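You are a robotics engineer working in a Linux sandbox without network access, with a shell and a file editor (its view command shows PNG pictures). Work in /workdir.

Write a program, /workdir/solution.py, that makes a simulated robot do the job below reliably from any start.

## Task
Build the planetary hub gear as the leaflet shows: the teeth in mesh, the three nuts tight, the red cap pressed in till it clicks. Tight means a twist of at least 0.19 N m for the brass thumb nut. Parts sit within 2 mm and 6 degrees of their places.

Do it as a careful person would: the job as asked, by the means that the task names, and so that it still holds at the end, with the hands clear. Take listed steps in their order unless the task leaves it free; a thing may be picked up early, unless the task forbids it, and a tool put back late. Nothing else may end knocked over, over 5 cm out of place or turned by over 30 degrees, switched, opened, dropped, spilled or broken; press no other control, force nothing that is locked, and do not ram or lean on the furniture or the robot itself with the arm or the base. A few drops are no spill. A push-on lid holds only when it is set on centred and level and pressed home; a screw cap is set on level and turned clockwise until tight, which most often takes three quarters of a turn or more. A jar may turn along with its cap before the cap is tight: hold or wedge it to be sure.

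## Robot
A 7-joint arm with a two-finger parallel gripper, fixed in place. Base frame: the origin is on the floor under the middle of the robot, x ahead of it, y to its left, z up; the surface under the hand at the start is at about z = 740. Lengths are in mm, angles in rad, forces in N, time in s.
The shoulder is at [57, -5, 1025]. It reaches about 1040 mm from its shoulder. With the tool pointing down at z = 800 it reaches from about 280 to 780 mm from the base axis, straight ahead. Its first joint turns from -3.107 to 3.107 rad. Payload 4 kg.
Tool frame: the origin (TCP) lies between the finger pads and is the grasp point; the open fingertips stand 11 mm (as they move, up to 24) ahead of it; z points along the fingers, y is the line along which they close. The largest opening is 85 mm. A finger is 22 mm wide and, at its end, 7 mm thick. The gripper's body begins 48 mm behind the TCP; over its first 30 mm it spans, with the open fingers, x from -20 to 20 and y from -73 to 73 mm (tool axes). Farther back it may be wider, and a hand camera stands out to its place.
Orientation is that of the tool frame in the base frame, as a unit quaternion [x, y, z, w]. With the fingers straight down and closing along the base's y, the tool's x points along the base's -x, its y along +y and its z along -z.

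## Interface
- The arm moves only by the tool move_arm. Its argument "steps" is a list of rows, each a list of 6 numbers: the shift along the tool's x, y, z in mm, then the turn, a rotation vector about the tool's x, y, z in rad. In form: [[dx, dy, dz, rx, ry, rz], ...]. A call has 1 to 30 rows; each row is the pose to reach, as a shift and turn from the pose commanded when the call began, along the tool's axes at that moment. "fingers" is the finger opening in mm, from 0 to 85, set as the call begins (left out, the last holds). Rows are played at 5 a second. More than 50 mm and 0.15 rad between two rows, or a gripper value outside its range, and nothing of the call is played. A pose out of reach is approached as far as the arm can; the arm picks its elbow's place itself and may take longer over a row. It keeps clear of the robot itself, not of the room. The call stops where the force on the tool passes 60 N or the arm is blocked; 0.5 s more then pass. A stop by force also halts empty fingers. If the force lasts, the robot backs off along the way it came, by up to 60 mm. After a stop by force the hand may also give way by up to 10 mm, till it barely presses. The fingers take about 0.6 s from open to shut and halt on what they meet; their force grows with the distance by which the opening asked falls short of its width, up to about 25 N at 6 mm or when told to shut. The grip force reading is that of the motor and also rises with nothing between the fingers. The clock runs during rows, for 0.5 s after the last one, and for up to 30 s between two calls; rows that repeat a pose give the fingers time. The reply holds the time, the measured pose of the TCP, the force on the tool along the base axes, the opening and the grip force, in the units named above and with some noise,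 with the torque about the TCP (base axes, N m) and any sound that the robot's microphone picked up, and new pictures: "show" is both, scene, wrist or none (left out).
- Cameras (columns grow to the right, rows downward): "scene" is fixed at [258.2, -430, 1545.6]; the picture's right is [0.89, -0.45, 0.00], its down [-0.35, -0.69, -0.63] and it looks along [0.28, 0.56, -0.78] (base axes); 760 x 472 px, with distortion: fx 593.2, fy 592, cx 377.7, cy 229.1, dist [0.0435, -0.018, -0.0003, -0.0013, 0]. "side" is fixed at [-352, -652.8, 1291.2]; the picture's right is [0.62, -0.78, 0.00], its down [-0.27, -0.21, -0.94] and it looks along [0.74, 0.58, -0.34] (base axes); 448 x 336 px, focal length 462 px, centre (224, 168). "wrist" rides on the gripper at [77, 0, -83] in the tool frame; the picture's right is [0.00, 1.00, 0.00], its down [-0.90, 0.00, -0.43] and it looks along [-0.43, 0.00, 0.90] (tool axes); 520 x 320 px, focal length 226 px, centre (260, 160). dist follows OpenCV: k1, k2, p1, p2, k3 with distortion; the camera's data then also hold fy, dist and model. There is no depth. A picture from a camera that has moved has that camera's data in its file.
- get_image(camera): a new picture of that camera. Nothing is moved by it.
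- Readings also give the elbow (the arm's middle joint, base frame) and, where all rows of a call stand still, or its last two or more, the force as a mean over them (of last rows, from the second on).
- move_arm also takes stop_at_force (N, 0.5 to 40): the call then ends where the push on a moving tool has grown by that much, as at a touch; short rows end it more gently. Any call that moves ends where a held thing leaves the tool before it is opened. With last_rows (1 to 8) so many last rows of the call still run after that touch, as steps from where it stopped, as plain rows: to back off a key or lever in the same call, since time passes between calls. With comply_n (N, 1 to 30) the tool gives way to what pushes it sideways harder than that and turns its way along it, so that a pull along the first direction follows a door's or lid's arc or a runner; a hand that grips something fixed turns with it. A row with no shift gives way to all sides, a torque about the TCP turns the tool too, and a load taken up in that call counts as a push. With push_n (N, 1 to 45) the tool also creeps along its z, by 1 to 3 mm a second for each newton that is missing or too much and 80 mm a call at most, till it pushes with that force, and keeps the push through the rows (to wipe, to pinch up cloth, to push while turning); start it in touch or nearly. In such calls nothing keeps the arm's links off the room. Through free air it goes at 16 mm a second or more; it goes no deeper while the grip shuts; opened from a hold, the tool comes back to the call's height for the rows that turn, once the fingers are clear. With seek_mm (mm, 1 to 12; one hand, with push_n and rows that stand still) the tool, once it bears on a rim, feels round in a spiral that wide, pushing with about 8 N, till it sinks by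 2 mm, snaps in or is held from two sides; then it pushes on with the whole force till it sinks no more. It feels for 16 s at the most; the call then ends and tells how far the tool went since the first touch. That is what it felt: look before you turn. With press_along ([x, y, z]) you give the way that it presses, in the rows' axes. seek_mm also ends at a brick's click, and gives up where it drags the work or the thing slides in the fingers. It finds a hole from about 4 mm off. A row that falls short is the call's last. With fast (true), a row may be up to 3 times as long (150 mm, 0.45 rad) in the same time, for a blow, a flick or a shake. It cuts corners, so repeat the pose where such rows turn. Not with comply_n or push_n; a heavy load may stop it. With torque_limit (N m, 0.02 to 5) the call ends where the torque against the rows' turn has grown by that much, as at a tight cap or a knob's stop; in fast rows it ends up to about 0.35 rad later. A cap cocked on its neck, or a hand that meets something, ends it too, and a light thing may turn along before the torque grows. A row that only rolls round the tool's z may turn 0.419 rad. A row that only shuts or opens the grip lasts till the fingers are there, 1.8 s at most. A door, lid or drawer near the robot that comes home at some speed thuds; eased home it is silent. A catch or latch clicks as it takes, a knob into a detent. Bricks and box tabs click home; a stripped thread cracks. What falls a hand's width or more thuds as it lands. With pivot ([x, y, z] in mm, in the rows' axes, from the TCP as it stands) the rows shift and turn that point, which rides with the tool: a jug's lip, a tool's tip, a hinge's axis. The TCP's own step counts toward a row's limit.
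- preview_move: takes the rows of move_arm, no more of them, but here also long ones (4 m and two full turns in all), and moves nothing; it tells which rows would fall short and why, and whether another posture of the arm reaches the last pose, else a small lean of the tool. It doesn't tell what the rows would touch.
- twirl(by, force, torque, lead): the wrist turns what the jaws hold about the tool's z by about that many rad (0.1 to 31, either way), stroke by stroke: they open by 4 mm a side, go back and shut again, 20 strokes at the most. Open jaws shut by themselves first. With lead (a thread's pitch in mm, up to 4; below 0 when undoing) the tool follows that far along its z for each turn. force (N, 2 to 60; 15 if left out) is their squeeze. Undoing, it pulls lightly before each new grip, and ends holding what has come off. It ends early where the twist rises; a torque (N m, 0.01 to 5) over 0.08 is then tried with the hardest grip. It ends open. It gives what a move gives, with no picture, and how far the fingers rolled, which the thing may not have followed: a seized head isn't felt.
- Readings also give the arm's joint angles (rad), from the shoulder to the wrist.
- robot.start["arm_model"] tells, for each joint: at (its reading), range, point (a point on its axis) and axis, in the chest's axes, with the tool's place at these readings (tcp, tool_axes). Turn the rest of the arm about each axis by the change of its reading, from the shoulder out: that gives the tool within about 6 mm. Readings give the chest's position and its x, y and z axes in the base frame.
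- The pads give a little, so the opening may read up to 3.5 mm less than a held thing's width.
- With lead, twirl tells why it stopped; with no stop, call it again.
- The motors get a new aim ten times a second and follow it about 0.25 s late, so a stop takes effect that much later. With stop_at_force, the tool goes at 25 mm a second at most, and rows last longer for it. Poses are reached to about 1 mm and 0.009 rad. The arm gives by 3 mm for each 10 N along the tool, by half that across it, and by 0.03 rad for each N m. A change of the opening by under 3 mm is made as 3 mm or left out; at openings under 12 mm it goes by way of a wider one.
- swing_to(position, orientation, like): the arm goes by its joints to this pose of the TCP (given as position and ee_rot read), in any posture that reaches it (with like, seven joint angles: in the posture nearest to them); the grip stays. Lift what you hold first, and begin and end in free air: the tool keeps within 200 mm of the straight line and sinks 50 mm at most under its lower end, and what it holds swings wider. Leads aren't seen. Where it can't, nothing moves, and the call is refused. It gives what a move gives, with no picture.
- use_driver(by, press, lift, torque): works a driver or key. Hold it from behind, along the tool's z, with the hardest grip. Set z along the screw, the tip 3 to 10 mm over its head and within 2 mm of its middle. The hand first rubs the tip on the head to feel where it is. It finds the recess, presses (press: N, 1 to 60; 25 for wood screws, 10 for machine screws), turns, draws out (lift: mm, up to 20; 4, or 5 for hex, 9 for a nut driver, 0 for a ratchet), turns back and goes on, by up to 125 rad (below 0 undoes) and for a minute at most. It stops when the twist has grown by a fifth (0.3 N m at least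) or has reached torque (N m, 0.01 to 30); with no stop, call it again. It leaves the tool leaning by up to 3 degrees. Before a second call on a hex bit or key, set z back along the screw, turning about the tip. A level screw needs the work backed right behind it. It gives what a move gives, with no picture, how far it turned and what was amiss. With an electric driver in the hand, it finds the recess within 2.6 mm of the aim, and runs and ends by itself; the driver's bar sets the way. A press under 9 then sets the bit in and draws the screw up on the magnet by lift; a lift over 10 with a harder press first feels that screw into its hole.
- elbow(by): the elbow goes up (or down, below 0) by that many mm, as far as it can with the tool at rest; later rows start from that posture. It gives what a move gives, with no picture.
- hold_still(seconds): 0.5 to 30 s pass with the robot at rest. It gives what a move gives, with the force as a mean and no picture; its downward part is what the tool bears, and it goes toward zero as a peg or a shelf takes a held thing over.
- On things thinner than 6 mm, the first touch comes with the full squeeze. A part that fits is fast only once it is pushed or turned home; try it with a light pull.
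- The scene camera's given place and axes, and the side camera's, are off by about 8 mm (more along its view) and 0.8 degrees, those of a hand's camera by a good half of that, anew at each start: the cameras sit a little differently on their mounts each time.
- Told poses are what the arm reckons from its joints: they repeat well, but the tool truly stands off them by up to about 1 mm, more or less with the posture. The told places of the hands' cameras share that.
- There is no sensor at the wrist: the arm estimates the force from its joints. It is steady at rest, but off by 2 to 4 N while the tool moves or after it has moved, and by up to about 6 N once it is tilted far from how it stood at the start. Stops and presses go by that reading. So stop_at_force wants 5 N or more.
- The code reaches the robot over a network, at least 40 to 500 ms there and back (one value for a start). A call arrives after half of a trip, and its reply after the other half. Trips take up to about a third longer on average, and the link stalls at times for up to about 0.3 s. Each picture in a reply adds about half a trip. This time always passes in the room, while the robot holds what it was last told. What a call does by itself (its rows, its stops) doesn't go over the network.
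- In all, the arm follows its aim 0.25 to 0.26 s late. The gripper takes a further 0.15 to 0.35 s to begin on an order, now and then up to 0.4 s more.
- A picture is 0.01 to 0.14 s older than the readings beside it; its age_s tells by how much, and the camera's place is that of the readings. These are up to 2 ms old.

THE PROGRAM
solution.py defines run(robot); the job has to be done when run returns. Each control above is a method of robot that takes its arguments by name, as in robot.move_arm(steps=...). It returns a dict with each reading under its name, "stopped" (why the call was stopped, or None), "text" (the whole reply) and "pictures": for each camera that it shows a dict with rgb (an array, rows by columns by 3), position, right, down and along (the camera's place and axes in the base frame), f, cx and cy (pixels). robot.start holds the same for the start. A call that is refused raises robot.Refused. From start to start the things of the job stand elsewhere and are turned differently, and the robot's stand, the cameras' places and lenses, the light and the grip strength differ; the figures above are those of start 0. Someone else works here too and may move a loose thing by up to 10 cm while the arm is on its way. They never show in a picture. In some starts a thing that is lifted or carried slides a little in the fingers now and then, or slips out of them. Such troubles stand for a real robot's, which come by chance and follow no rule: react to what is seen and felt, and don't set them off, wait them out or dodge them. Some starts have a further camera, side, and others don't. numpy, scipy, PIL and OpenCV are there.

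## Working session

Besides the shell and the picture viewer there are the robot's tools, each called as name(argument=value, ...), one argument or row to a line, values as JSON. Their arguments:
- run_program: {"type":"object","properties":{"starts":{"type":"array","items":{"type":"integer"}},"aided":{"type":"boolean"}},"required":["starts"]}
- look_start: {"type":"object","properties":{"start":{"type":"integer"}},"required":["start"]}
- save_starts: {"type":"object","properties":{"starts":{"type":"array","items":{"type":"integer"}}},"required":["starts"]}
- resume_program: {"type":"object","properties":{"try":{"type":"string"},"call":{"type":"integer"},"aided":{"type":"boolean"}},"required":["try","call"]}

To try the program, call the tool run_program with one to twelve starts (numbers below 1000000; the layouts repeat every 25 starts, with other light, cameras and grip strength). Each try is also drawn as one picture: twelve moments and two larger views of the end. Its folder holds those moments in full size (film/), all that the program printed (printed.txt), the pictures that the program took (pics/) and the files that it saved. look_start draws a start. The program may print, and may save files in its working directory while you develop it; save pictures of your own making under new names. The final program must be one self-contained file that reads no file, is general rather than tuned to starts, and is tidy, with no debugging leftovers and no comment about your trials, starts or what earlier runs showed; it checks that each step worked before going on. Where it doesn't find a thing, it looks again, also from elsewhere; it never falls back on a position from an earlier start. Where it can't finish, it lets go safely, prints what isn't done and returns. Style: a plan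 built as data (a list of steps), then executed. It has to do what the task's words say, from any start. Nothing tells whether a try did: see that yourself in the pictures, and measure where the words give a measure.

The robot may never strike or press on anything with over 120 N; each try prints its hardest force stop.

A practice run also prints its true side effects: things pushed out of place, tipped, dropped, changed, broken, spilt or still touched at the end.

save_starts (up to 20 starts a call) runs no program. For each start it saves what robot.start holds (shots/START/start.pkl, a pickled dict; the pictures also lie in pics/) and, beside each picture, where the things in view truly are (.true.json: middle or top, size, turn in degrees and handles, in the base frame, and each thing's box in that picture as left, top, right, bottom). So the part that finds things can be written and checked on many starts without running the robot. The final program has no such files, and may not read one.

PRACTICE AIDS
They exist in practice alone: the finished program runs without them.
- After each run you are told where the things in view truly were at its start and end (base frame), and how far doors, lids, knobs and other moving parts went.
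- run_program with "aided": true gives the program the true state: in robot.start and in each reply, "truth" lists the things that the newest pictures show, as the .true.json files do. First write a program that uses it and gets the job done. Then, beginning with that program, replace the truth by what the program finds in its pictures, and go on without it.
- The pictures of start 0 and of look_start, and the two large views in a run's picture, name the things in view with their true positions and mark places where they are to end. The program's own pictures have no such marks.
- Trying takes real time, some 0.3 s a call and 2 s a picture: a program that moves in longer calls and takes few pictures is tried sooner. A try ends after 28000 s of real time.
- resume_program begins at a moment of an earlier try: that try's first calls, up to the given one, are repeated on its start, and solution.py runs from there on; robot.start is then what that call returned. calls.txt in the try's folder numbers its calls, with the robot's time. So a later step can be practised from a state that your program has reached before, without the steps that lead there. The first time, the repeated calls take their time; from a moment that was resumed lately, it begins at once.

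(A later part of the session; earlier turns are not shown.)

View /workdir/runs/037_start418/film.png

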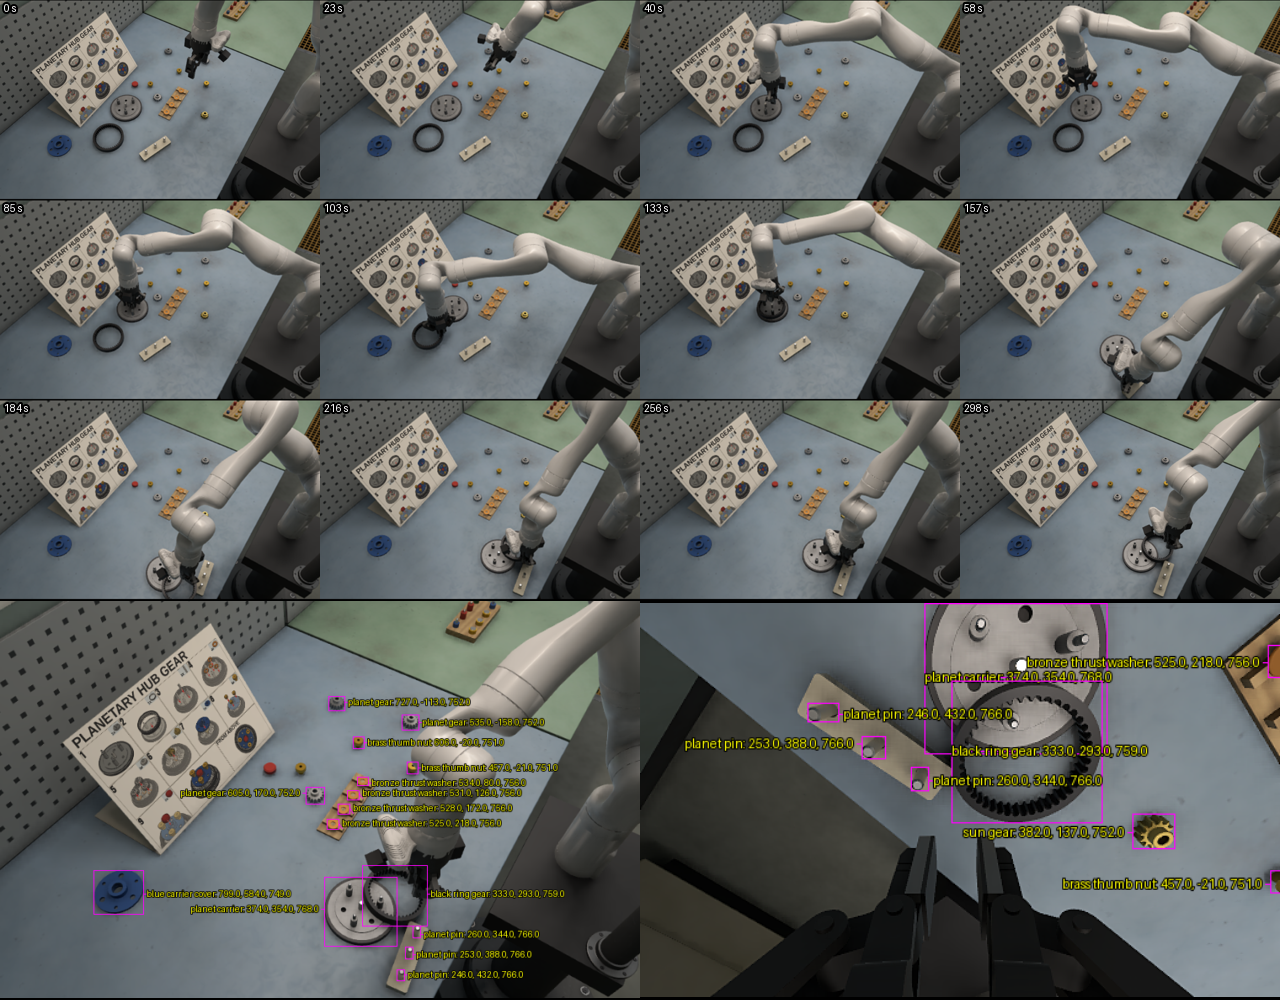

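View /workdir/runs/037_start422/film.png

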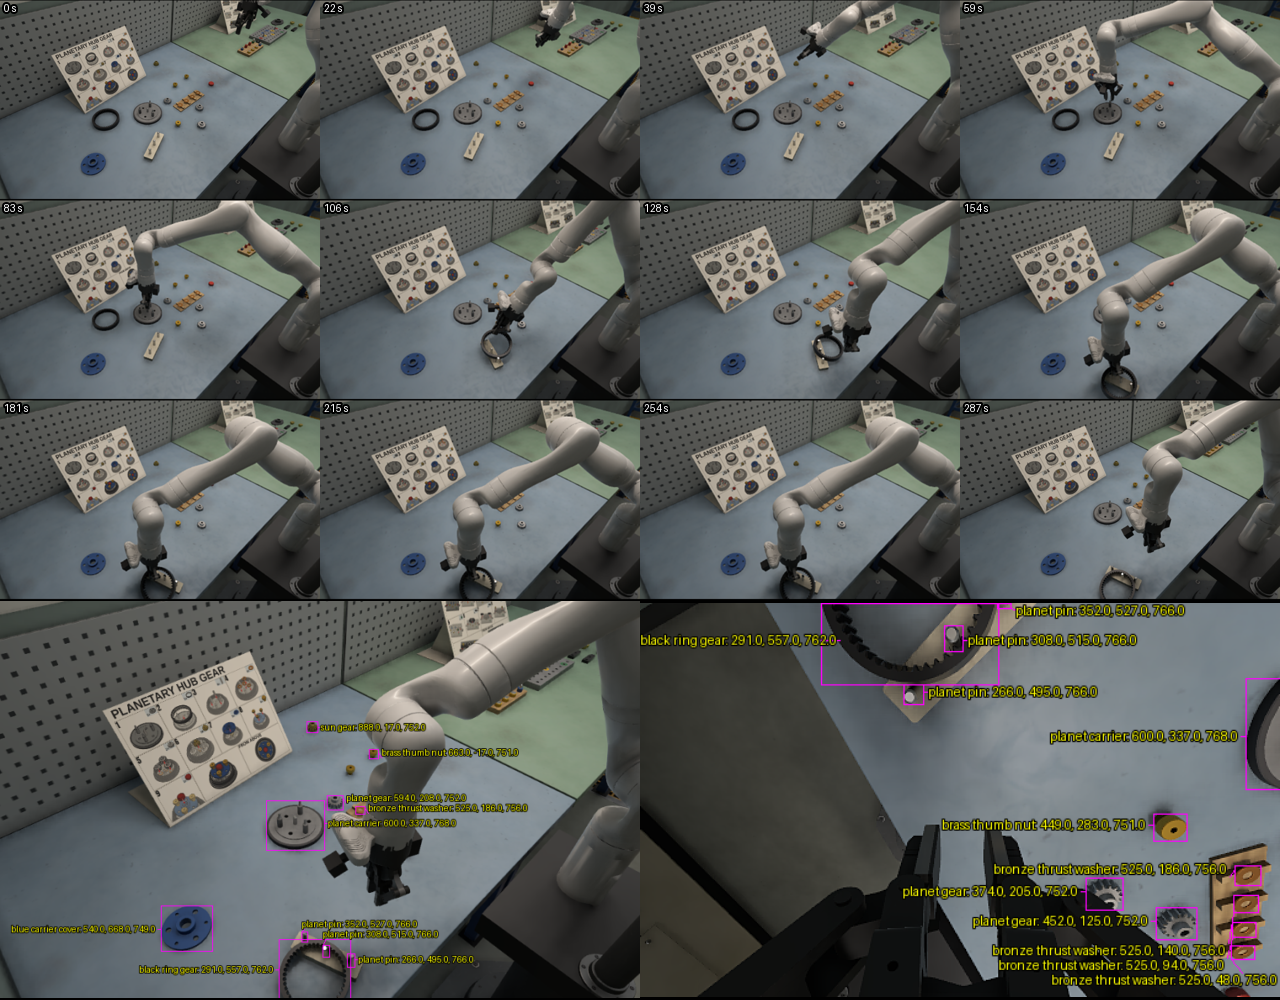

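```bash
cd /workdir; sed -n 440,790p solution.py
```

```text
SHOULDER = np.array([60.0, 0.0, 1025.0])
CAMERA = np.array([77.0, 0.0, -83.0])       # in the tool's axes
WRIST_BACK = 310.0
WRIST_REACH, LOADED_REACH = 722.0, 700.0    # from the shoulder; the second with a heavy part
FINGER_HALF_WIDTH = 11.0
GIVE = 0.3                                  # mm for each N along the tool


def attitude(yaw, lean=0.0):
    """The tool's axes with the camera towards `yaw` and the fingers leaning that way from straight down."""
    return Rotation.from_euler("ZY", [yaw, -lean]).as_matrix() @ np.diag([1.0, -1.0, -1.0])


def bearing(xy):
    return np.arctan2(xy[1] - SHOULDER[1], xy[0] - SHOULDER[0])


def tip_length(gap):
    return np.interp(gap, [20, 26, 40, 60, 85], [24.1, 23.8, 22.5, 18.8, 10.8])


@dataclass
class Pose:
    place: np.ndarray
    yaw: float
    lean: float = 0.0

    def axes(self):
        return attitude(self.yaw, self.lean)

    def shifted(self, shift):
        return Pose(self.place + shift, self.yaw, self.lean)

    def at_height(self, z):
        return Pose(np.r_[self.place[:2], z], self.yaw, self.lean)

    def way_to(self, end, step=45.0, eased=False):
        """Poses on the straight way to `end`, a row apart."""
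        rows = max(norm(end.place - self.place) / step, np.hypot(end.yaw - self.yaw, end.lean - self.lean) / 0.13)
        count = int(np.ceil(max(rows, 1)))
        shares = np.arange(1, count + 1) / count
        if eased and rows > 0.2:
            shares = np.r_[shares[:-1], 1 - 0.25 / count, 1]
        return [Pose(self.place + (end.place - self.place) * s, self.yaw + (end.yaw - self.yaw) * s,
                     self.lean + (end.lean - self.lean) * s) for s in shares]

    def stretch(self):
        return norm(self.place - WRIST_BACK * self.axes()[:, 2] - SHOULDER)

    def in_reach(self, reach=WRIST_REACH):
        heading = bearing(self.place)
        inward = -np.sin(self.lean) * np.cos(self.yaw - heading)
        return 300 < self.stretch() < reach and abs(self.yaw - heading) < 2.5 and inward < 0.4

    def drawn_back(self, radius=np.inf, reach=WRIST_REACH):
        """The pose moved towards the shoulder until it is in reach and no farther out than `radius`."""
        out = self.place[:2] - SHOULDER[:2]
        pose = self.shifted(np.r_[out * (min(1.0, radius / norm(out)) - 1), 0])
        while pose.stretch() > reach:
            pose = pose.shifted(np.r_[-2 * out / norm(out), 0])
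        return pose

    def tips(self, gap):
        """The height of the fingers' lowest corner."""
        return self.place[2] - tip_length(gap) * np.cos(self.lean) - FINGER_HALF_WIDTH * abs(np.sin(self.lean))

    def hand(self, gap):
        """Upright cylinders (x, y, radius, bottom) that cover the hand."""
        spheres = hand_spheres(gap)
        middles = spheres[:, :3] @ self.axes().T + self.place
        return np.c_[middles[:, :2], spheres[:, 3], middles[:, 2] - spheres[:, 3]]


def way_along(route, step, eased=False):
    return [pose for start, end in zip(route, route[1:]) for pose in start.way_to(end, step, eased)]


def hand_spheres(gap):
    """Spheres (x, y, z, radius) in the tool's axes that cover the hand."""
    tip, half = tip_length(gap), gap / 2
    spheres = [(83, 0, -96, 26), (-48, 0, -130, 25), (0, 0, -110, 45), (0, 0, -180, 47), (0, 0, -250, 47)]
    for side in (-1, 1):
        spheres += [(62, 28 * side, -150, 28), (0, 45 * side, -62, 28), (0, (half + 16) * side, tip - 50, 18)]
        spheres += [(x, (half + thick) * side, tip - back, thick)
                    for x in (-7.5, 0, 7.5) for back, thick in ((3.5, 3.5), (14, 4.5), (28, 6))]
    return np.array(spheres)


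def clearance(poses, gap, obstacles):
    """How far the hand stays from some upright cylinders (x, y, radius, top)."""
    hand = np.vstack([pose.hand(gap) for pose in poses])
    near = obstacles[norm(obstacles[:, None, :2] - [pose.place[:2] for pose in poses]).min(1) < 330]
    aside = norm(hand[:, None, :2] - near[:, :2]) - near[:, 2] - hand[:, 2:3]
    return np.maximum(aside, hand[:, 3:] - near[:, 3]).min(initial=200)


class Arm:
    """Moves the tool to poses in the base frame and keeps the latest readings.

    Rows count from the commanded pose, which no reading tells: the tool only stands near it.
    So it is reckoned from the rows that were sent and drawn slowly towards the readings.
    """

    def __init__(self, robot):
        self.robot = robot
        self.mount = np.zeros(6)
        self.sounds = []
        self.note(robot.start)

    def note(self, reply, aim=None):
        """Takes in a reply; `aim` is the pose that was commanded, if it is known."""
        self.reply, self.gap = reply, reply["finger_gap"]
        self.place, self.axes = np.array(reply["position"], float), Rotation.from_quat(reply["ee_rot"]).as_matrix()
        if reply.get("heard"):
            self.sounds.append(str(reply["heard"]))
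        if aim is None:
            yaw = np.arctan2(self.axes[0, 1], -self.axes[1, 1])
            near = bearing(self.place) + 1.3 * reply["joint angles"][6]
            self.pose = Pose(self.place, near + wrap(yaw - near), np.arcsin(self.axes[2, 0]))
            self.aim_place, self.aim_axes, self.readings = self.place, self.axes, 1
            return
        miss, twist = self.place - aim.place, Rotation.from_matrix(self.axes @ aim.axes().T).as_rotvec()
        self.readings += 1
        gain = max(1 / self.readings, 0.2) * (norm(miss) < 2.0 and norm(twist) < 0.02)
        self.pose, self.aim_place = aim, aim.place + gain * miss
        self.aim_axes = Rotation.from_rotvec(gain * twist).as_matrix() @ aim.axes()

    def send(self, poses, **options):
        """Plays poses as rows. Returns why the arm stopped early, or None."""
        for first in range(0, len(poses), 22):
            chunk = poses[first:first + 22]
            rows = [[*self.aim_axes.T @ (p.place - self.aim_place),
                     *Rotation.from_matrix(self.aim_axes.T @ p.axes()).as_rotvec()] for p in chunk]
            reply = self.robot.move_arm(steps=np.round(rows, 4).tolist(), **options)
            self.note(reply, None if reply["stopped"] else chunk[-1])
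            if reply["stopped"]:
                return reply["stopped"]
        return None

    def stay(self, **options):
        """A row that leaves the commanded pose as it is."""
        kept = self.aim_place, self.aim_axes, self.readings
        self.note(self.robot.move_arm(steps=[[0.0] * 6], **options), self.pose)
        self.aim_place, self.aim_axes, self.readings = kept

    def go(self, *route, step=45.0, eased=True, **options):
        """Straight moves through free air, from pose to pose."""
        way, end = way_along([self.pose, *route], step, eased), route[-1]
        for _ in range(3):
            stopped = self.send(way, **options)
            if stopped:
                raise Trouble(f"a move ended early ({stopped})")
            if norm(self.place - end.place) > 2.0:
                self.stay()
            if norm(self.place - end.place) <= 2.0 and norm(self.axes - end.axes(), None) < 0.04:
                return
            if norm(self.reply["contact_force"]) > 18:
                raise Trouble("something is in the hand's way")
            self.note(self.reply)
            way = self.pose.way_to(end, 10.0)
        raise Trouble("the hand does not get to its place")

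    def feel(self, z, force=6.0, step=1.5):
        """Goes straight down or up to a height, unless something bears first. Returns whether it did."""
        start = self.pose
        stopped = self.send(start.way_to(start.at_height(z), step), stop_at_force=force)
        if stopped:
            self.note(self.reply, start.at_height(self.place[2]))
        return "force" in (stopped or "")

    def roll(self, by, step=0.41, wait=0, **options):
        """Turns the upright tool about its axis, anticlockwise from above. Returns whether it was stopped."""
        count = int(np.clip(np.ceil(abs(by) / step), 1, 30 - wait))
        rows = [[0.0] * 6] * wait + [[0, 0, 0, 0, 0, -by * (k + 1) / count] for k in range(count)]
        start = self.pose
        reply = self.robot.move_arm(steps=rows, **options)
        self.note(reply, None if reply["stopped"] or "push_n" in options else Pose(start.place, start.yaw + by))
        return bool(reply["stopped"])

    def seek(self, force, width):
        """Feels round for an opening under the held part, then takes the push off again."""
        down = np.round(-self.axes[2], 3).tolist()
        self.note(self.robot.move_arm(steps=[[0.0] * 6], push_n=force, seek_mm=width, press_along=down))
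        self.ease_off(force)

    def ease_off(self, force):
        """Draws the commanded pose back by as much as the arm gives under a push."""
        self.note(self.robot.move_arm(steps=[[*GIVE * force * self.axes[2], 0, 0, 0]]))

    def look(self, **options):
        self.stay(show="wrist", **options)
        view = View(self.reply["pictures"]["wrist"], self.mount)
        tip, half = tip_length(self.gap), self.gap / 2
        for side in (-1, 1):
            for xs, ys, zs in (((-12, 12), (half - 1, half + 11), (tip + 1.5, tip - 40)),
                               ((-19, 19), (12, half + 35), (tip - 36, -60))):
                view.hide(np.array([(x, side * y, z) for x in xs for y in ys for z in zs]) @ self.axes.T + self.place)
        return view

    def wrist_flipped(self):
        """Whether the wrist is bent backwards, which leaves an upright tool too little roll one way."""
        return self.reply["joint angles"][5] < 0

    def unfold(self, end):
        """Swings to a pose with the elbow up and the last joint in the middle of its range."""
        heading = bearing(end.place)
        like = [heading, 0.15, 0.0, 1.9, 0.0, 0.9, end.yaw - heading]
        orientation = Rotation.from_matrix(end.axes()).as_quat().tolist()
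        self.note(self.robot.swing_to(position=end.place.tolist(), orientation=orientation, like=like))


# ---------------------------------------------------------------- the parts

@dataclass
class Kind:
    """A kind of part. Heights count from its underside; `rest` and `seat` from the bench to its underside."""
    profile: list       # cylinders (radius, from, to) along its axis
    bore: float
    colour: str
    width: float        # between the jaws
    grip_z: float       # of the fingertips
    seat: float         # in the build
    rims: list
    rest: float = 0.0   # where it is laid out
    teeth: int = 0
    tooth_radii: tuple = ()
    tooth_z: float = 0.0

    def __post_init__(self):
        self.radius, self.height = max(self.profile)[0], self.profile[-1][2]
        self.flat, self.heavy = self.radius > self.height, self.radius > 40
        self.reach = LOADED_REACH if self.heavy else WRIST_REACH
        self.least_upright = 0.8 if self.heavy else -0.01 if len(self.profile) == 1 else -1.0

    def depth(self, upright):
        """How far it reaches below its middle; `upright` is the upward part of its axis."""
        aslant = np.sqrt(max(0.0, 1 - upright ** 2))
        return max(radius * aslant - (z - self.height / 2) * upright for radius, *ends in self.profile for z in ends)

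    def solids(self, xy, base):
        return [(*xy, radius, base + top) for radius, _, top in self.profile]

    def fit(self, view, xy, base, reach):
        """Its pose near a place, and the share of its rims that agrees. A washer may glare white."""
        glaring = [[replace(rim, layer="grey") for rim in self.rims]] if self is WASHER else []
        return max((fit_rims(view, rims, xy, base, reach) for rims in [self.rims, *glaring]), key=lambda fit: fit[1])

    def phase(self, view, xy, base):
        """The turn of its teeth and how clearly they show."""
        return tooth_phase(view, xy, base + self.tooth_z, self.tooth_radii, self.teeth) if self.teeth else (0.0, 1.0)


def thrice(rim, distance, angle):
    return [replace(rim, offset=(distance, angle + k * THIRD)) for k in range(3)]


def raised(rim, by):
    return replace(rim, z=rim.z + by)


DECK = Rim(DECK_R, DECK_Z, "grey", 1)
POST = Rim(POST_R, POST_Z, "grey", 1)
HOLES = thrice(Rim(HOLE_R, FLOOR_Z, "grey", -1), HOLE_CIRCLE, 0.0)
STUDS = thrice(Rim(STUD_R, STUD_Z, "grey", 1), STUD_CIRCLE, THIRD / 2)
NUT_TOP = [Rim(3.1, 22, "grey", -1), Rim(12, 22, "warm", 1, facing=-1)]
COVER_HOLES = (thrice(Rim(5.5, 5, "blue", -1), HOLE_CIRCLE, 0.0)
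               + thrice(Rim(3.6, 5, "blue", -1), STUD_CIRCLE, THIRD / 2))

CARRIER = Kind([(70, 0, DECK_Z), (49.5, DECK_Z, FLOOR_Z), (5, FLOOR_Z, POST_Z)], 0, "steel", 10, 20, 0, [DECK])
RING = Kind([(62, 0, 19)], 52, "black", 12, 1.2, DECK_Z,
            [Rim(62, 19, "grey", -1, facing=-1), Rim(62, 0, "grey", -1, facing=1)],
            teeth=42, tooth_radii=(52.5, 55), tooth_z=19)
PIN = Kind([(5, 0, 44)], 0, "gleam", 10, 31, 3.3, [Rim(3.5, 44, "grey", 1)], rest=4)
WASHER = Kind([(13, 0, 2)], 5.6, "yellow", 25.5, -2.5, FLOOR_Z, [Rim(12.8, 2, "warm", 1), Rim(5.6, 2, "warm", -1)], rest=15)
PLANET = Kind([(20.3, 0, 14), (10, 14, 24)], 5.3, "gleam", 20, 16, 17, [Rim(5.35, 24, "grey", -1)],
              teeth=15, tooth_radii=(16.5, 18.5), tooth_z=14)
SUN = Kind([(16.5, 0, 14), (9.3, 14, 24)], 5.3, "yellow", 18.5, 16, 17, [Rim(5.35, 24, "grey", -1)],
           teeth=12, tooth_radii=(13, 15), tooth_z=14)
COVER = Kind([(47, 0, 5), (17.5, 5, 18)], 10, "blue", 35, 7, 42.5, [Rim(47.2, 5, "blue", 1)])
NUT = Kind([(7, 0, 12), (12.3, 12, 22)], 2.8, "yellow", 24.3, 14, 48.0, [Rim(3.1, 22, "grey", -1), Rim(12, 22, "warm", 1)])
CAP = Kind([(10.5, 0, 6), (15, 6, 14.5), (12.5, 14.5, 18)], 0, "red", 29.7, 9, 54.5, [Rim(14.3, 14, "red", 1)])
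KINDS = {"carrier": CARRIER, "ring": RING, "pin": PIN, "washer": WASHER, "planet": PLANET, "sun": SUN,
         "cover": COVER, "nut": NUT, "cap": CAP}

RING_WALL_R = 55.6          # the middle of the ring's wall
NUT_LEAD = 1.0              # of its thread
NUT_TIPS = 63.5             # fingertips that turn a nut pass over the cover's boss
NUT_TWIST = 0.4             # N m at the wrist that end a stroke: well over the 0.19 asked and the reading's noise
CERTAIN = 9.0               # the score of a part that has been in the fingers


@dataclass(eq=False)
class Thing:
    """A loose part; `xy` is under its middle and `base` is the height of its lowest point."""
    name: str
    xy: np.ndarray
    base: float
    score: float = CERTAIN
    laid_out: bool = False      # seen standing where it was laid out
    axis: np.ndarray = field(default_factory=UP.copy)       # None while it is not known how it lies
    turn: float = 0.0
    measured: bool = False

    @property
    def kind(self):
        return KINDS[self.name]

    def stands(self):
        return self.axis is not None and self.axis[2] == 1

    def needs_pinch(self):
        """A washer off its rack leaves only the corners of leaning fingers a weak hold."""
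        return self.kind is WASHER and not self.laid_out

    def middle(self, floor):
        return np.r_[self.xy, floor + self.base + self.kind.depth(self.axis[2])]

    def solids(self):
        kind = self.kind
        if self.stands():
            return kind.solids(self.xy, self.base)
        return [(*self.xy, np.hypot(kind.radius, kind.height / 2), self.base + max(kind.height, min(2 * kind.radius, 40)))]

    def surface(self, floor):
        """Points all over its mantle."""
        kind = self.kind
        return self.middle(floor) + np.vstack([(z - kind.height / 2) * self.axis + radius * spokes(self.axis, 48)
                                               for radius, low, high in kind.profile for z in np.linspace(low, high, 15)])

    def settle(self, middle, axis, floor):
        """Takes on a fitted pose, rounded to standing or lying where it is close to that."""
        self.xy, self.axis, self.base = middle[:2], axis, middle[2] - floor - self.kind.depth(axis[2])
        if self.base < 3.5:
            self.base = 0.0
            if abs(axis[2]) < 0.26:
                self.axis = np.r_[axis[:2] / norm(axis[:2]), 0.0]
        if abs(axis[2]) > (0.95 if self.base == 0 and not self.kind.flat else 0.99):
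            self.axis = UP * np.sign(axis[2])


# ---------------------------------------------------------------- the bench

CELL = 5.0
XS, YS = np.arange(150.0, 1100, CELL), np.arange(-450.0, 900, CELL)
CELLS = np.stack(np.meshgrid(XS, YS, indexing="ij"), -1)
LEAFLET_CELLS = (21, 49)    # the least that the leaflet covers, along x and y


def read_cells(layer, xy):
    return map_coordinates(np.float32(layer), np.moveaxis((xy - CELLS[0, 0]) / CELL, -1, 0), order=1)
```

```bash
cd /workdir; sed -n 790,1215p solution.py
```

```text
    return map_coordinates(np.float32(layer), np.moveaxis((xy - CELLS[0, 0]) / CELL, -1, 0), order=1)


class Scene:
    """What is known of the bench and of the things on it."""

    def __init__(self):
        self.floor, self.hue = 740.0, np.zeros(2)
        self.bare, self.usable = np.zeros((2, *CELLS.shape[:2]), bool)
        self.leaflet = np.zeros((0, 4))
        self.things, self.stands, self.rack_angle = [], [], np.pi / 2
        self.carrier, self.built = None, []

    def seat(self, name, index=0):
        """Where the axis of a part belongs."""
        if name in ("pin", "washer", "planet") and index < 3:
            return HOLES[index].centre(self.carrier)
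        return STUDS[index].centre(self.carrier) if name == "nut" else self.carrier[:2].copy()

    def build_solids(self):
        if self.carrier is None:
            return []
        solids = CARRIER.solids(self.carrier[:2], 0)
        solids += [(*stud.centre(self.carrier), *size) for stud in STUDS for size in ((PILLAR_R, PILLAR_Z), (3, STUD_Z))]
        for name, index in self.built:
            if name == "ring":
                solids += [(x, y, 6, top) for x, y, top in circle(self.carrier, RING_WALL_R, RING.seat + RING.height, 40)]
            else:
                solids += KINDS[name].solids(self.seat(name, index), KINDS[name].seat)
        return solids

    def build_top(self):
        return max(top for *_, top in self.build_solids())

    def solids(self, without=None):
        """Upright cylinders (x, y, radius, top) for the build, the stands and the loose parts."""
        loose = [solid for thing in self.things if thing is not without for solid in thing.solids()]
        return np.reshape(self.build_solids() + self.stands + loose, (-1, 4)) + self.floor * np.array([0, 0, 0, 1])

    def obstacles(self, without=None, over=0.0):
        """The leaflet, and the solids that stand out over a height."""
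        solids = self.solids(without)
        return np.vstack([self.leaflet, solids[solids[:, 3] > self.floor + over + 3]])

    def room(self, xy):
        """How far it is from some points to anything but bare bench."""
        return read_cells(CELL * distance_transform_edt(self.bare), xy)

    def bench_top(self):
        """The cells that lie well inside the outline of the bare bench."""
        outlines = cv2.findContours(np.uint8(self.bare), cv2.RETR_EXTERNAL, cv2.CHAIN_APPROX_SIMPLE)[0]
        inside = cv2.fillConvexPoly(np.zeros(self.bare.shape, np.uint8), cv2.convexHull(max(outlines, key=cv2.contourArea)), 1)
        return cv2.erode(inside, np.ones((9, 9)), borderValue=0) > 0

    def mark(self, xy, radius, bare):
        self.bare[norm(CELLS - xy) < radius] = bare

    def easy_spots(self):
        spots = CELLS[::4, ::4].reshape(-1, 2)
        return spots[abs(norm(spots - SHOULDER[:2]) - 510) < 125]

    def detour(self, start, end, radius):
        """The point by way of which a part is carried over the most bare bench."""
        vias = np.vstack([(start + end) / 2, self.easy_spots()])
        shares, costs = np.linspace(0, 1, 30)[:, None, None], 0
        for point in (start, end):
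            crowded = np.clip(1 - (self.room(point + shares * (vias - point)) - radius) / 30, 0, 1).mean(0)
            costs = costs + norm(vias - point) * (1 + 3 * crowded)
        return vias[costs.argmin()]

    def map_bench(self, views):
        """Notes where the bench is bare, where the leaflet stands, and where the hand can get at things."""
        self.hue = bench_colour(views)
        bare, leaflet = np.zeros((2, *CELLS.shape[:2]), bool)
        for view in views:
            layers = colour_layers(view, self.hue)
            paper = leaflet_mask(view, layers, self.floor)
            plain = cv2.erode(layers["bench"] * view.open * (1 - paper), np.ones((3, 3)))
            plain, paper = view.from_above([plain, paper], self.floor, XS, YS)
            bare |= plain > 0.5
            leaflet |= paper > 0.5
        self.bare = bare
        # Whatever its colour, the leaflet covers more of the bench than any part, and bare bench lies before it.
        wide = cv2.blur(np.float32(self.bench_top() & ~bare), LEAFLET_CELLS[::-1]) > 0.9
        leaflet |= cv2.dilate(np.uint8(wide), np.ones(LEAFLET_CELLS)) > 0
        leaflet &= ~bare & (CELL * np.cumsum(bare, 0) > 150)
        hidden = np.maximum.accumulate(leaflet, 0)
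        behind = np.cumsum(hidden, 0) * CELL
        columns = np.dstack([CELLS, np.full_like(behind, 15), self.floor + np.minimum(3 * behind + 45, 300)])
        self.leaflet = columns[::4, ::4][(leaflet & (behind < 140))[::4, ::4]]
        self.usable = (CELL * distance_transform_edt(~hidden) > 15) & (norm(CELLS - SHOULDER[:2]) < 1000)

    def take_stock(self, views, names, sought=None):
        """Notes the upright loose parts that the views show, and their stands. In doubt a part is the one sought or the sun."""
        earlier = [t for t in self.things if t.laid_out]
        self.things = [t for t in self.things if t.score == CERTAIN]
        for view in views:
            for score, name, xy in spot_parts(view, self.hue, self.floor, names):
                # A corner of the leaflet can pass for the pin block, but its sockets then fall on bare bench.
                if not read_cells(self.usable & ~self.bare if name == "pin" else self.usable, xy[None]):
                    continue
                score += 0.7 * (name in (sought, "sun") and score > 1.5)
                laid_out = KINDS[name].rest > 0 or not sought or any(t.name == name and norm(t.xy - xy) < 12 for t in earlier)
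                rivals = [t for t in self.things if norm(t.xy - xy) < max(20, KINDS[name].radius / 2)]
                if not rivals or score > max(t.score for t in rivals):
                    self.things = [t for t in self.things if t not in rivals]
                    self.things.append(Thing(name, xy, KINDS[name].rest, score, laid_out))
        washers, pins = ([t.xy for t in self.things if t.name == name and t.laid_out] for name in ("washer", "pin"))
        pairs = [complex(*(a - b)) ** 2 for a in washers for b in washers if abs(norm(a - b) - WASHER_PITCH) < 5]
        if pairs:
            self.rack_angle = np.angle(sum(pairs)) / 2
        self.stands += [(*xy, RACK_WIDTH / 2, RACK_HEIGHT) for xy in washers]
        self.stands += [(*xy, PIN_PITCH / 2, BLOCK_HEIGHT) for xy in pins]
        self.things = [t for t in self.things if t.kind.rest or t.score == CERTAIN
                       or all(norm(t.xy - stand[:2]) > stand[2] + 6 for stand in self.stands)]

    def hide_build(self, views):
        for view in views if self.carrier is not None else []:
            view.hide_cylinder(self.carrier, CARRIER.radius - 4, self.floor, self.floor + RING.seat + RING.height)
            view.hide_cylinder(self.carrier, COVER.radius + 4, self.floor, self.build_top() + self.floor)

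    def hide_look_alikes(self, views, name):
        """Takes the parts that are accounted for and could pass for the one sought out of some views."""
        known = [(t.kind, t.xy, t.base) for t in self.things if t.laid_out and t.kind.colour == KINDS[name].colour]
        known += [(KINDS[name], self.seat(name, index), KINDS[name].seat) for built, index in self.built if built == name]
        for view, (kind, xy, base) in product(views, known):
            for radius, low, high in kind.profile:
                view.hide_cylinder(xy, radius + 2.5, self.floor + base + low, self.floor + base + high)

    def strays(self, views, name):
        """Places where a part may have fallen: where its colour shows unexplained, and on the build and the stands."""
        colours = [colour_layers(view, self.hue)[KINDS[name].colour] for view in views]
        self.hide_look_alikes(views, name)
        shown, coloured = np.sum([view.from_above([view.open, view.open * colour], self.floor + 5, XS, YS)
                                  for view, colour in zip(views, colours)], 0)
        share = coloured / (shown + 0.5)
        for x, y, radius, _ in self.stands + [solid for t in self.things if t.laid_out for solid in t.solids()]:
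            share[norm(CELLS - (x, y)) < radius + 5] = 0
        share = cv2.GaussianBlur(share * self.bench_top() * self.usable, (0, 0), 1.2)
        peaks = (share == cv2.dilate(share, np.ones((13, 13)))) & (share > 0.08)
        places = sorted(zip(share[peaks], CELLS[peaks]), key=lambda place: -place[0])[:4] + [(0.05, self.carrier[:2])]
        for stand in self.stands:
            if all(norm(xy - stand[:2]) > 60 for _, xy in places):
                places.append((0.0, np.array(stand[:2])))
        return [Thing(name, xy, 0.0, score, axis=None) for score, xy in places]


# ---------------------------------------------------------------- handling parts

# Survey views: heading from the shoulder, the camera's distance from it, and the tool's lean.
SURVEY = [(0.7, 420, 0.2), (0.2, 400, 0.0), (-0.1, 420, 0.2), (-0.28, 560, 0.44), (0.28, 560, 0.44), (0.8, 560, 0.44),
          (0.7, 650, 0.73), (0.25, 650, 0.73), (-0.2, 650, 0.73)]
# The leans at which the hand works close to the bench; the first and the last are a right angle apart.
LEANS = np.r_[-0.52, -0.25, np.arange(8) * 0.15]


@dataclass
class Grip:
    pose: Pose
    width: float
    set_lean: float     # with which the part is put down or in
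    rough: bool = False     # the part may turn in it

    def opening(self):
        return self.width + (5 if self.rough else 9)


@dataclass
class Held:
    """A part in the fingers; `middle` and `axis` are in the tool's axes, and `turn` counts from its yaw."""
    thing: Thing
    grip: Grip
    middle: np.ndarray
    axis: np.ndarray
    turn: float


class Handler(Scene):
    """Finds loose parts, takes them, carries them and sets them upright."""

    def __init__(self, robot):
        super().__init__()
        self.arm, self.held = Arm(robot), None
        self.doubted, self.failed_grips = [], []
        self.build_pictures = {}        # poses and views, by the number of parts built

    # ------------------------------------------------------------ getting about

    def held_place(self, pose):
        """Where the held part is with the tool at a pose: under its middle, and the height of its lowest point."""
        middle = pose.place + pose.axes() @ self.held.middle
        return middle[:2], middle[2] - self.floor - self.held.thing.kind.depth(pose.axes()[2] @ self.held.axis)

    def hold_pose(self, xy, base, yaw):
        """The tool's pose that puts the held part's middle over a point and its lowest point at a height."""
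        pose = Pose(np.zeros(3), yaw, self.held.grip.set_lean)
        now_xy, now_base = self.held_place(pose)
        return pose.shifted(np.r_[xy - now_xy, base - now_base])

    def cruise_height(self):
        """The height of the tool at which the fingers and what they hold pass over everything."""
        top = self.solids()[:, 3].max(initial=self.floor + STUD_Z) - self.floor + 10
        return max(self.floor + top + 24, self.hold_pose(np.zeros(2), top, 0.0).place[2] if self.held else 0)

    def lifted(self, pose, solids):
        """The pose at the least height at which the hand and its part pass well over what is below."""
        kind, (xy, base) = self.held.thing.kind, self.held_place(pose)
        bodies = np.vstack([pose.hand(self.arm.gap), (*xy, np.hypot(kind.radius, kind.height / 2), self.floor + base)])
        near = norm(bodies[:, None, :2] - solids[:, :2]) < bodies[:, 2:3] + solids[:, 2] + 28
        ground = np.where(near, solids[:, 3], self.floor + 22).max(1, initial=self.floor + 22)
        return pose.shifted(UP * (ground + 10 - bodies[:, 3]).max())

    def begin_high(self, pose):
        """Rises, draws back and swings into the usual posture at a pose high over the near bench."""
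        arm = self.arm
        arm.go(arm.pose.at_height(max(arm.place[2], self.cruise_height())).drawn_back())
        arm.go(arm.pose.drawn_back(480).at_height(max(arm.place[2], self.floor + 240)), fingers=20)
        arm.unfold(pose)

    def travel(self, end, **options):
        """Goes to a pose. An empty hand that is to stand upright gets there in the usual posture."""
        for arrived in (False, True):
            if not self.held and end.lean == 0 and self.arm.wrist_flipped():
                gap, heading = self.arm.gap, bearing(self.arm.place)
                self.begin_high(Pose(np.r_[SHOULDER[:2] + polar(420, heading), self.floor + 260], heading))
                options.setdefault("fingers", gap)
            elif arrived:
                return
            self.cross(end, **options)

    def cross(self, end, **options):
        """Goes up, across and down, drawing back towards the robot where the leaflet is in the way.

        A part is carried over bare bench where that can be, and no higher than needed.
        """
        arm, kind = self.arm, self.held.thing.kind if self.held else None
        reach = kind.reach if kind else WRIST_REACH
        if clearance([end], options.get("fingers", arm.gap), self.leaflet) < -4:
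            raise Trouble("the leaflet is in the way")
        z = max(self.cruise_height(), min(arm.pose.place[2], end.place[2]))
        up, over = (p.at_height(max(z, p.place[2])).drawn_back(reach=reach) for p in (arm.pose, end))
        routes = [[up, over]] + [[up, up.drawn_back(r, reach), over.drawn_back(r, reach), over] for r in (620, 520)]
        step = 45.0 if not kind else 22.0 if kind.heavy else 32.0
        carried = kind and norm(up.place - over.place) > 100
        if carried:
            middle = up.way_to(over, 10.0)
            middle = middle[len(middle) // 2]
            via = self.detour(self.held_place(up)[0], self.held_place(over)[0], kind.radius)
            routes.insert(0, [up, middle.shifted(np.r_[via - self.held_place(middle)[0], 0]), over])
            solids = self.solids()
            routes = [[self.lifted(p, solids).drawn_back(reach=reach) for p in [up, *way_along(route, 0.9 * step)]]
                      for route in routes]
        for route in routes:
            if clearance(way_along(route, 32.0), arm.gap, self.leaflet) >= 12:
                break
        else:
            route = max(routes, key=lambda r: round(clearance(way_along(r, 32.0), arm.gap, self.leaflet)))
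        if carried:
            arm.go(*route, step=step, eased=False)
            route = []
        elif options.get("fingers", 99) < arm.gap - 3 and up.place[2] > arm.place[2] + 15:
            arm.go(route.pop(0))
        route = [arm.pose, *route, end]
        legs = [b for a, b in zip(route, route[1:])
                if norm(a.place - b.place) + abs(a.yaw - b.yaw) + abs(a.lean - b.lean) > 0.01]
        arm.go(*legs or [end], step=step, **options)
        self.check_hold()

    def check_hold(self):
        if self.held and abs(self.arm.gap - self.held.grip.width) > 4.5:
            raise Trouble(f"the {self.held.thing.name} slipped in the fingers")

    def raised_clear(self, pose, gap, without=None):
        """The pose, raised as far as it takes to have the hand clear of what is known."""
        obstacles = self.obstacles(without)
        for _ in range(8):
            if clearance([pose], gap, obstacles) > 6:
                break
            pose = pose.shifted(8 * UP).drawn_back()
        return pose

    def eye_pose(self, xy, yaw, lean, tips, back=55.0):
        """A pose that has a point of the bench well in view, with the fingertips at least so high."""
        pose = Pose(np.r_[xy - polar(back * np.clip(1 - lean, 0.4, 1), yaw), self.floor + tips + 24], yaw, lean)
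        pose = pose.drawn_back()
        while clearance([pose], self.arm.gap, self.leaflet) < 8 and norm(pose.place[:2] - SHOULDER[:2]) > 350:
            pose = pose.drawn_back(norm(pose.place[:2] - SHOULDER[:2]) - 10)
        return self.raised_clear(pose, self.arm.gap)

    def look_round(self, xy, tips):
        """Three poses from which a place can be seen, from left to right."""
        yaw = bearing(xy)
        for lean in LEANS[2:]:
            aim = xy - polar(130 * lean ** 2, yaw)
            if Pose(np.r_[aim, self.floor + 100], yaw, lean).stretch() < 700:
                break
        return [self.eye_pose(aim + polar(aside, yaw + np.pi / 2), yaw, lean, tips, back)
                for aside, back in ((80, 40), (0, 10), (-80, 40))]

    def picture_from(self, pose):
        self.travel(pose, fingers=0)
        return self.arm.look()

    def touch(self, xy, yaw, height, gap=0.0, above=5.0):
        """Feels with the fingertips for a top near a height, and returns the height that they got to."""
        over = Pose(np.r_[xy, self.floor + height + tip_length(gap) + above], yaw)
        self.travel(over, fingers=gap)
        self.arm.feel(over.place[2] - above - 6, step=1.0)
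        return self.arm.place[2] - tip_length(gap) - self.floor

    # ------------------------------------------------------------ finding parts

    def survey(self, twist=0.0):
        """Takes pictures of the whole bench."""
        arm, views = self.arm, []
        for heading, radius, lean in SURVEY:
            yaw = heading + twist
            pose = Pose(np.r_[SHOULDER[:2] + polar(radius, yaw), self.floor + 330] - attitude(yaw, lean) @ CAMERA, yaw, lean)
            if not views:
                self.begin_high(pose)
            arm.go(pose)
            views.append(arm.look())
        self.hide_build(views)
        self.map_bench(views)
        return views

    def wanted_names(self):
        return list({s.part: None for s in PLAN if s.part != "carrier" and (s.part, s.index) not in self.built})

    def measure(self, thing):
        """Brings the place and turn of a standing part up to date from close by; says whether it is there."""
        kind, base, grip = thing.kind, self.floor + thing.base, self.choose_grip(replace(thing, measured=True), thing).pose
        tips = thing.base + kind.height + (50 if kind.heavy else 20)
        for rise, back, reach in ((0, 40 if kind.heavy else 55, 8.0), (25, 25, 16.0)):
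            self.travel(self.eye_pose(thing.xy, grip.yaw, grip.lean, tips + rise, back), fingers=kind.width + 10)
            view = self.arm.look()
            pose, share = kind.fit(view, thing.xy, base, reach + 8 * kind.heavy)
            pose[2], clear = kind.phase(view, pose, base)
            if kind is COVER:
                pose, share = fit_turned(view, kind.rims + COVER_HOLES, pose, base)
            thing.measured = share >= 0.6 and clear >= 0.4
            if thing.measured:
                thing.xy, thing.turn = pose[:2], pose[2]
                break
        return thing.measured

    def outline_in(self, views, thing, solids):
        """The best fit of a part in some views.

        The rack's wood is as yellow as brass, and steel that does not gleam shows only against the bare bench.
        """
        kind, layers = thing.kind, [colour_layers(view, self.hue) for view in views]
        self.hide_look_alikes(views, thing.name)
        fit = fit_outline(views, [layer[kind.colour] for layer in layers], kind, thing.xy, self.floor, solids)
        if kind.colour == "yellow":
            rack = [stand for stand in self.stands if stand[3] == RACK_HEIGHT]
            on_wood = any(norm(fit[1][:2] - stand[:2]) < stand[2] + kind.radius + 8 for stand in rack)
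            return fit[0] - 0.5 * on_wood, *fit[1:]
        if kind.colour != "gleam" or fit[0] > 0.85:
            return fit
        for view, (*xy, radius, top) in product(views, self.obstacles(thing)):
            view.hide_cylinder(xy, radius + (9 if top == self.floor + BLOCK_HEIGHT else 3), self.floor, top)
        dull = fit_outline(views, [layer["steel"] for layer in layers], kind, thing.xy, self.floor, solids)
        return max(fit, dull, key=lambda found: found[0])

    def locate(self, thing):
        """Finds how a part lies that is somewhere near its noted place; says whether it is there."""
        kind = thing.kind
        twins = [(*self.seat(name, index), 0.7 * kind.radius + 3, np.inf) for name, index in self.built if name == thing.name]
        solids = np.vstack([self.solids(thing), *twins])
        earlier = self.build_pictures.get(len(self.built))
        if earlier and norm(thing.xy - self.carrier[:2]) < 2 * CARRIER.radius:
            views = [self.picture_from(pose) for pose, _ in earlier]
            colours = [changes(view, before, self.floor + 25) for view, (_, before) in zip(views, earlier)]
            score, middle, axis = fit_outline(views, colours, kind, self.carrier[:2], self.floor, solids)
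            if score > 0.7 and norm(middle[:2] - self.carrier[:2]) < DECK_R:
                thing.settle(middle, axis, self.floor)
                return True
        for second in (False, True):
            near, views = thing.xy, [self.picture_from(pose) for pose in self.look_round(thing.xy, 48 + kind.radius)]
            score, middle, axis = self.outline_in(views, thing, solids)
            thing.settle(middle, axis, self.floor)
            if score < 0.56 or not read_cells(self.usable, thing.xy[None]):
                return False
            if score > (0.78 if second else 0.85) and (second or norm(thing.xy - near) < 25):
                return True
        return score > 0.62 and thing.base == 0 and norm(thing.xy - near) < 3       # faint, but twice the same on bare bench

    def inspect(self, thing):
        """Learns enough about a noted part to take it; says whether it is there."""
        if thing.stands() and self.measure(thing):
            return True
        if thing.laid_out or not self.locate(thing):
            return False
        if thing.stands() and (thing.base == 0 or thing.kind is WASHER):
            self.measure(thing)
        return True

    def doubts(self, thing):
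        return sum(name == thing.name and norm(xy - thing.xy) < 15 for name, xy in self.doubted)

    def find(self, name):
        """Goes to a loose part of that kind and looks at it. If it is not as noted, the bench is searched anew."""
        for twist in (None, 0.12, -0.12):
            guesses = []
            if twist is not None:
                views = self.survey(twist)
                self.take_stock(views, self.wanted_names(), name)
                guesses = self.strays(views, name)
            noted = sorted((t for t in self.things if t.name == name), key=lambda t: self.doubts(t) - t.score)
            for thing in [t for t in noted[:1] if self.doubts(t) < 3] if twist is None else noted + guesses:
                self.things = [t for t in self.things if t is not thing] + [thing]
                self.doubted.append((name, thing.xy))
                try:
                    if self.inspect(thing):
                        self.doubted.pop()
                        return thing
                except Trouble as trouble:
                    print(f"While looking for a {name}: {trouble}")
                    self.lift(20)
                self.things.remove(thing)
        raise Trouble(f"no {name} was found")

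    # ------------------------------------------------------------ choosing a grip

    def usual_grips(self, thing, yaw, lean, set_lean):
```

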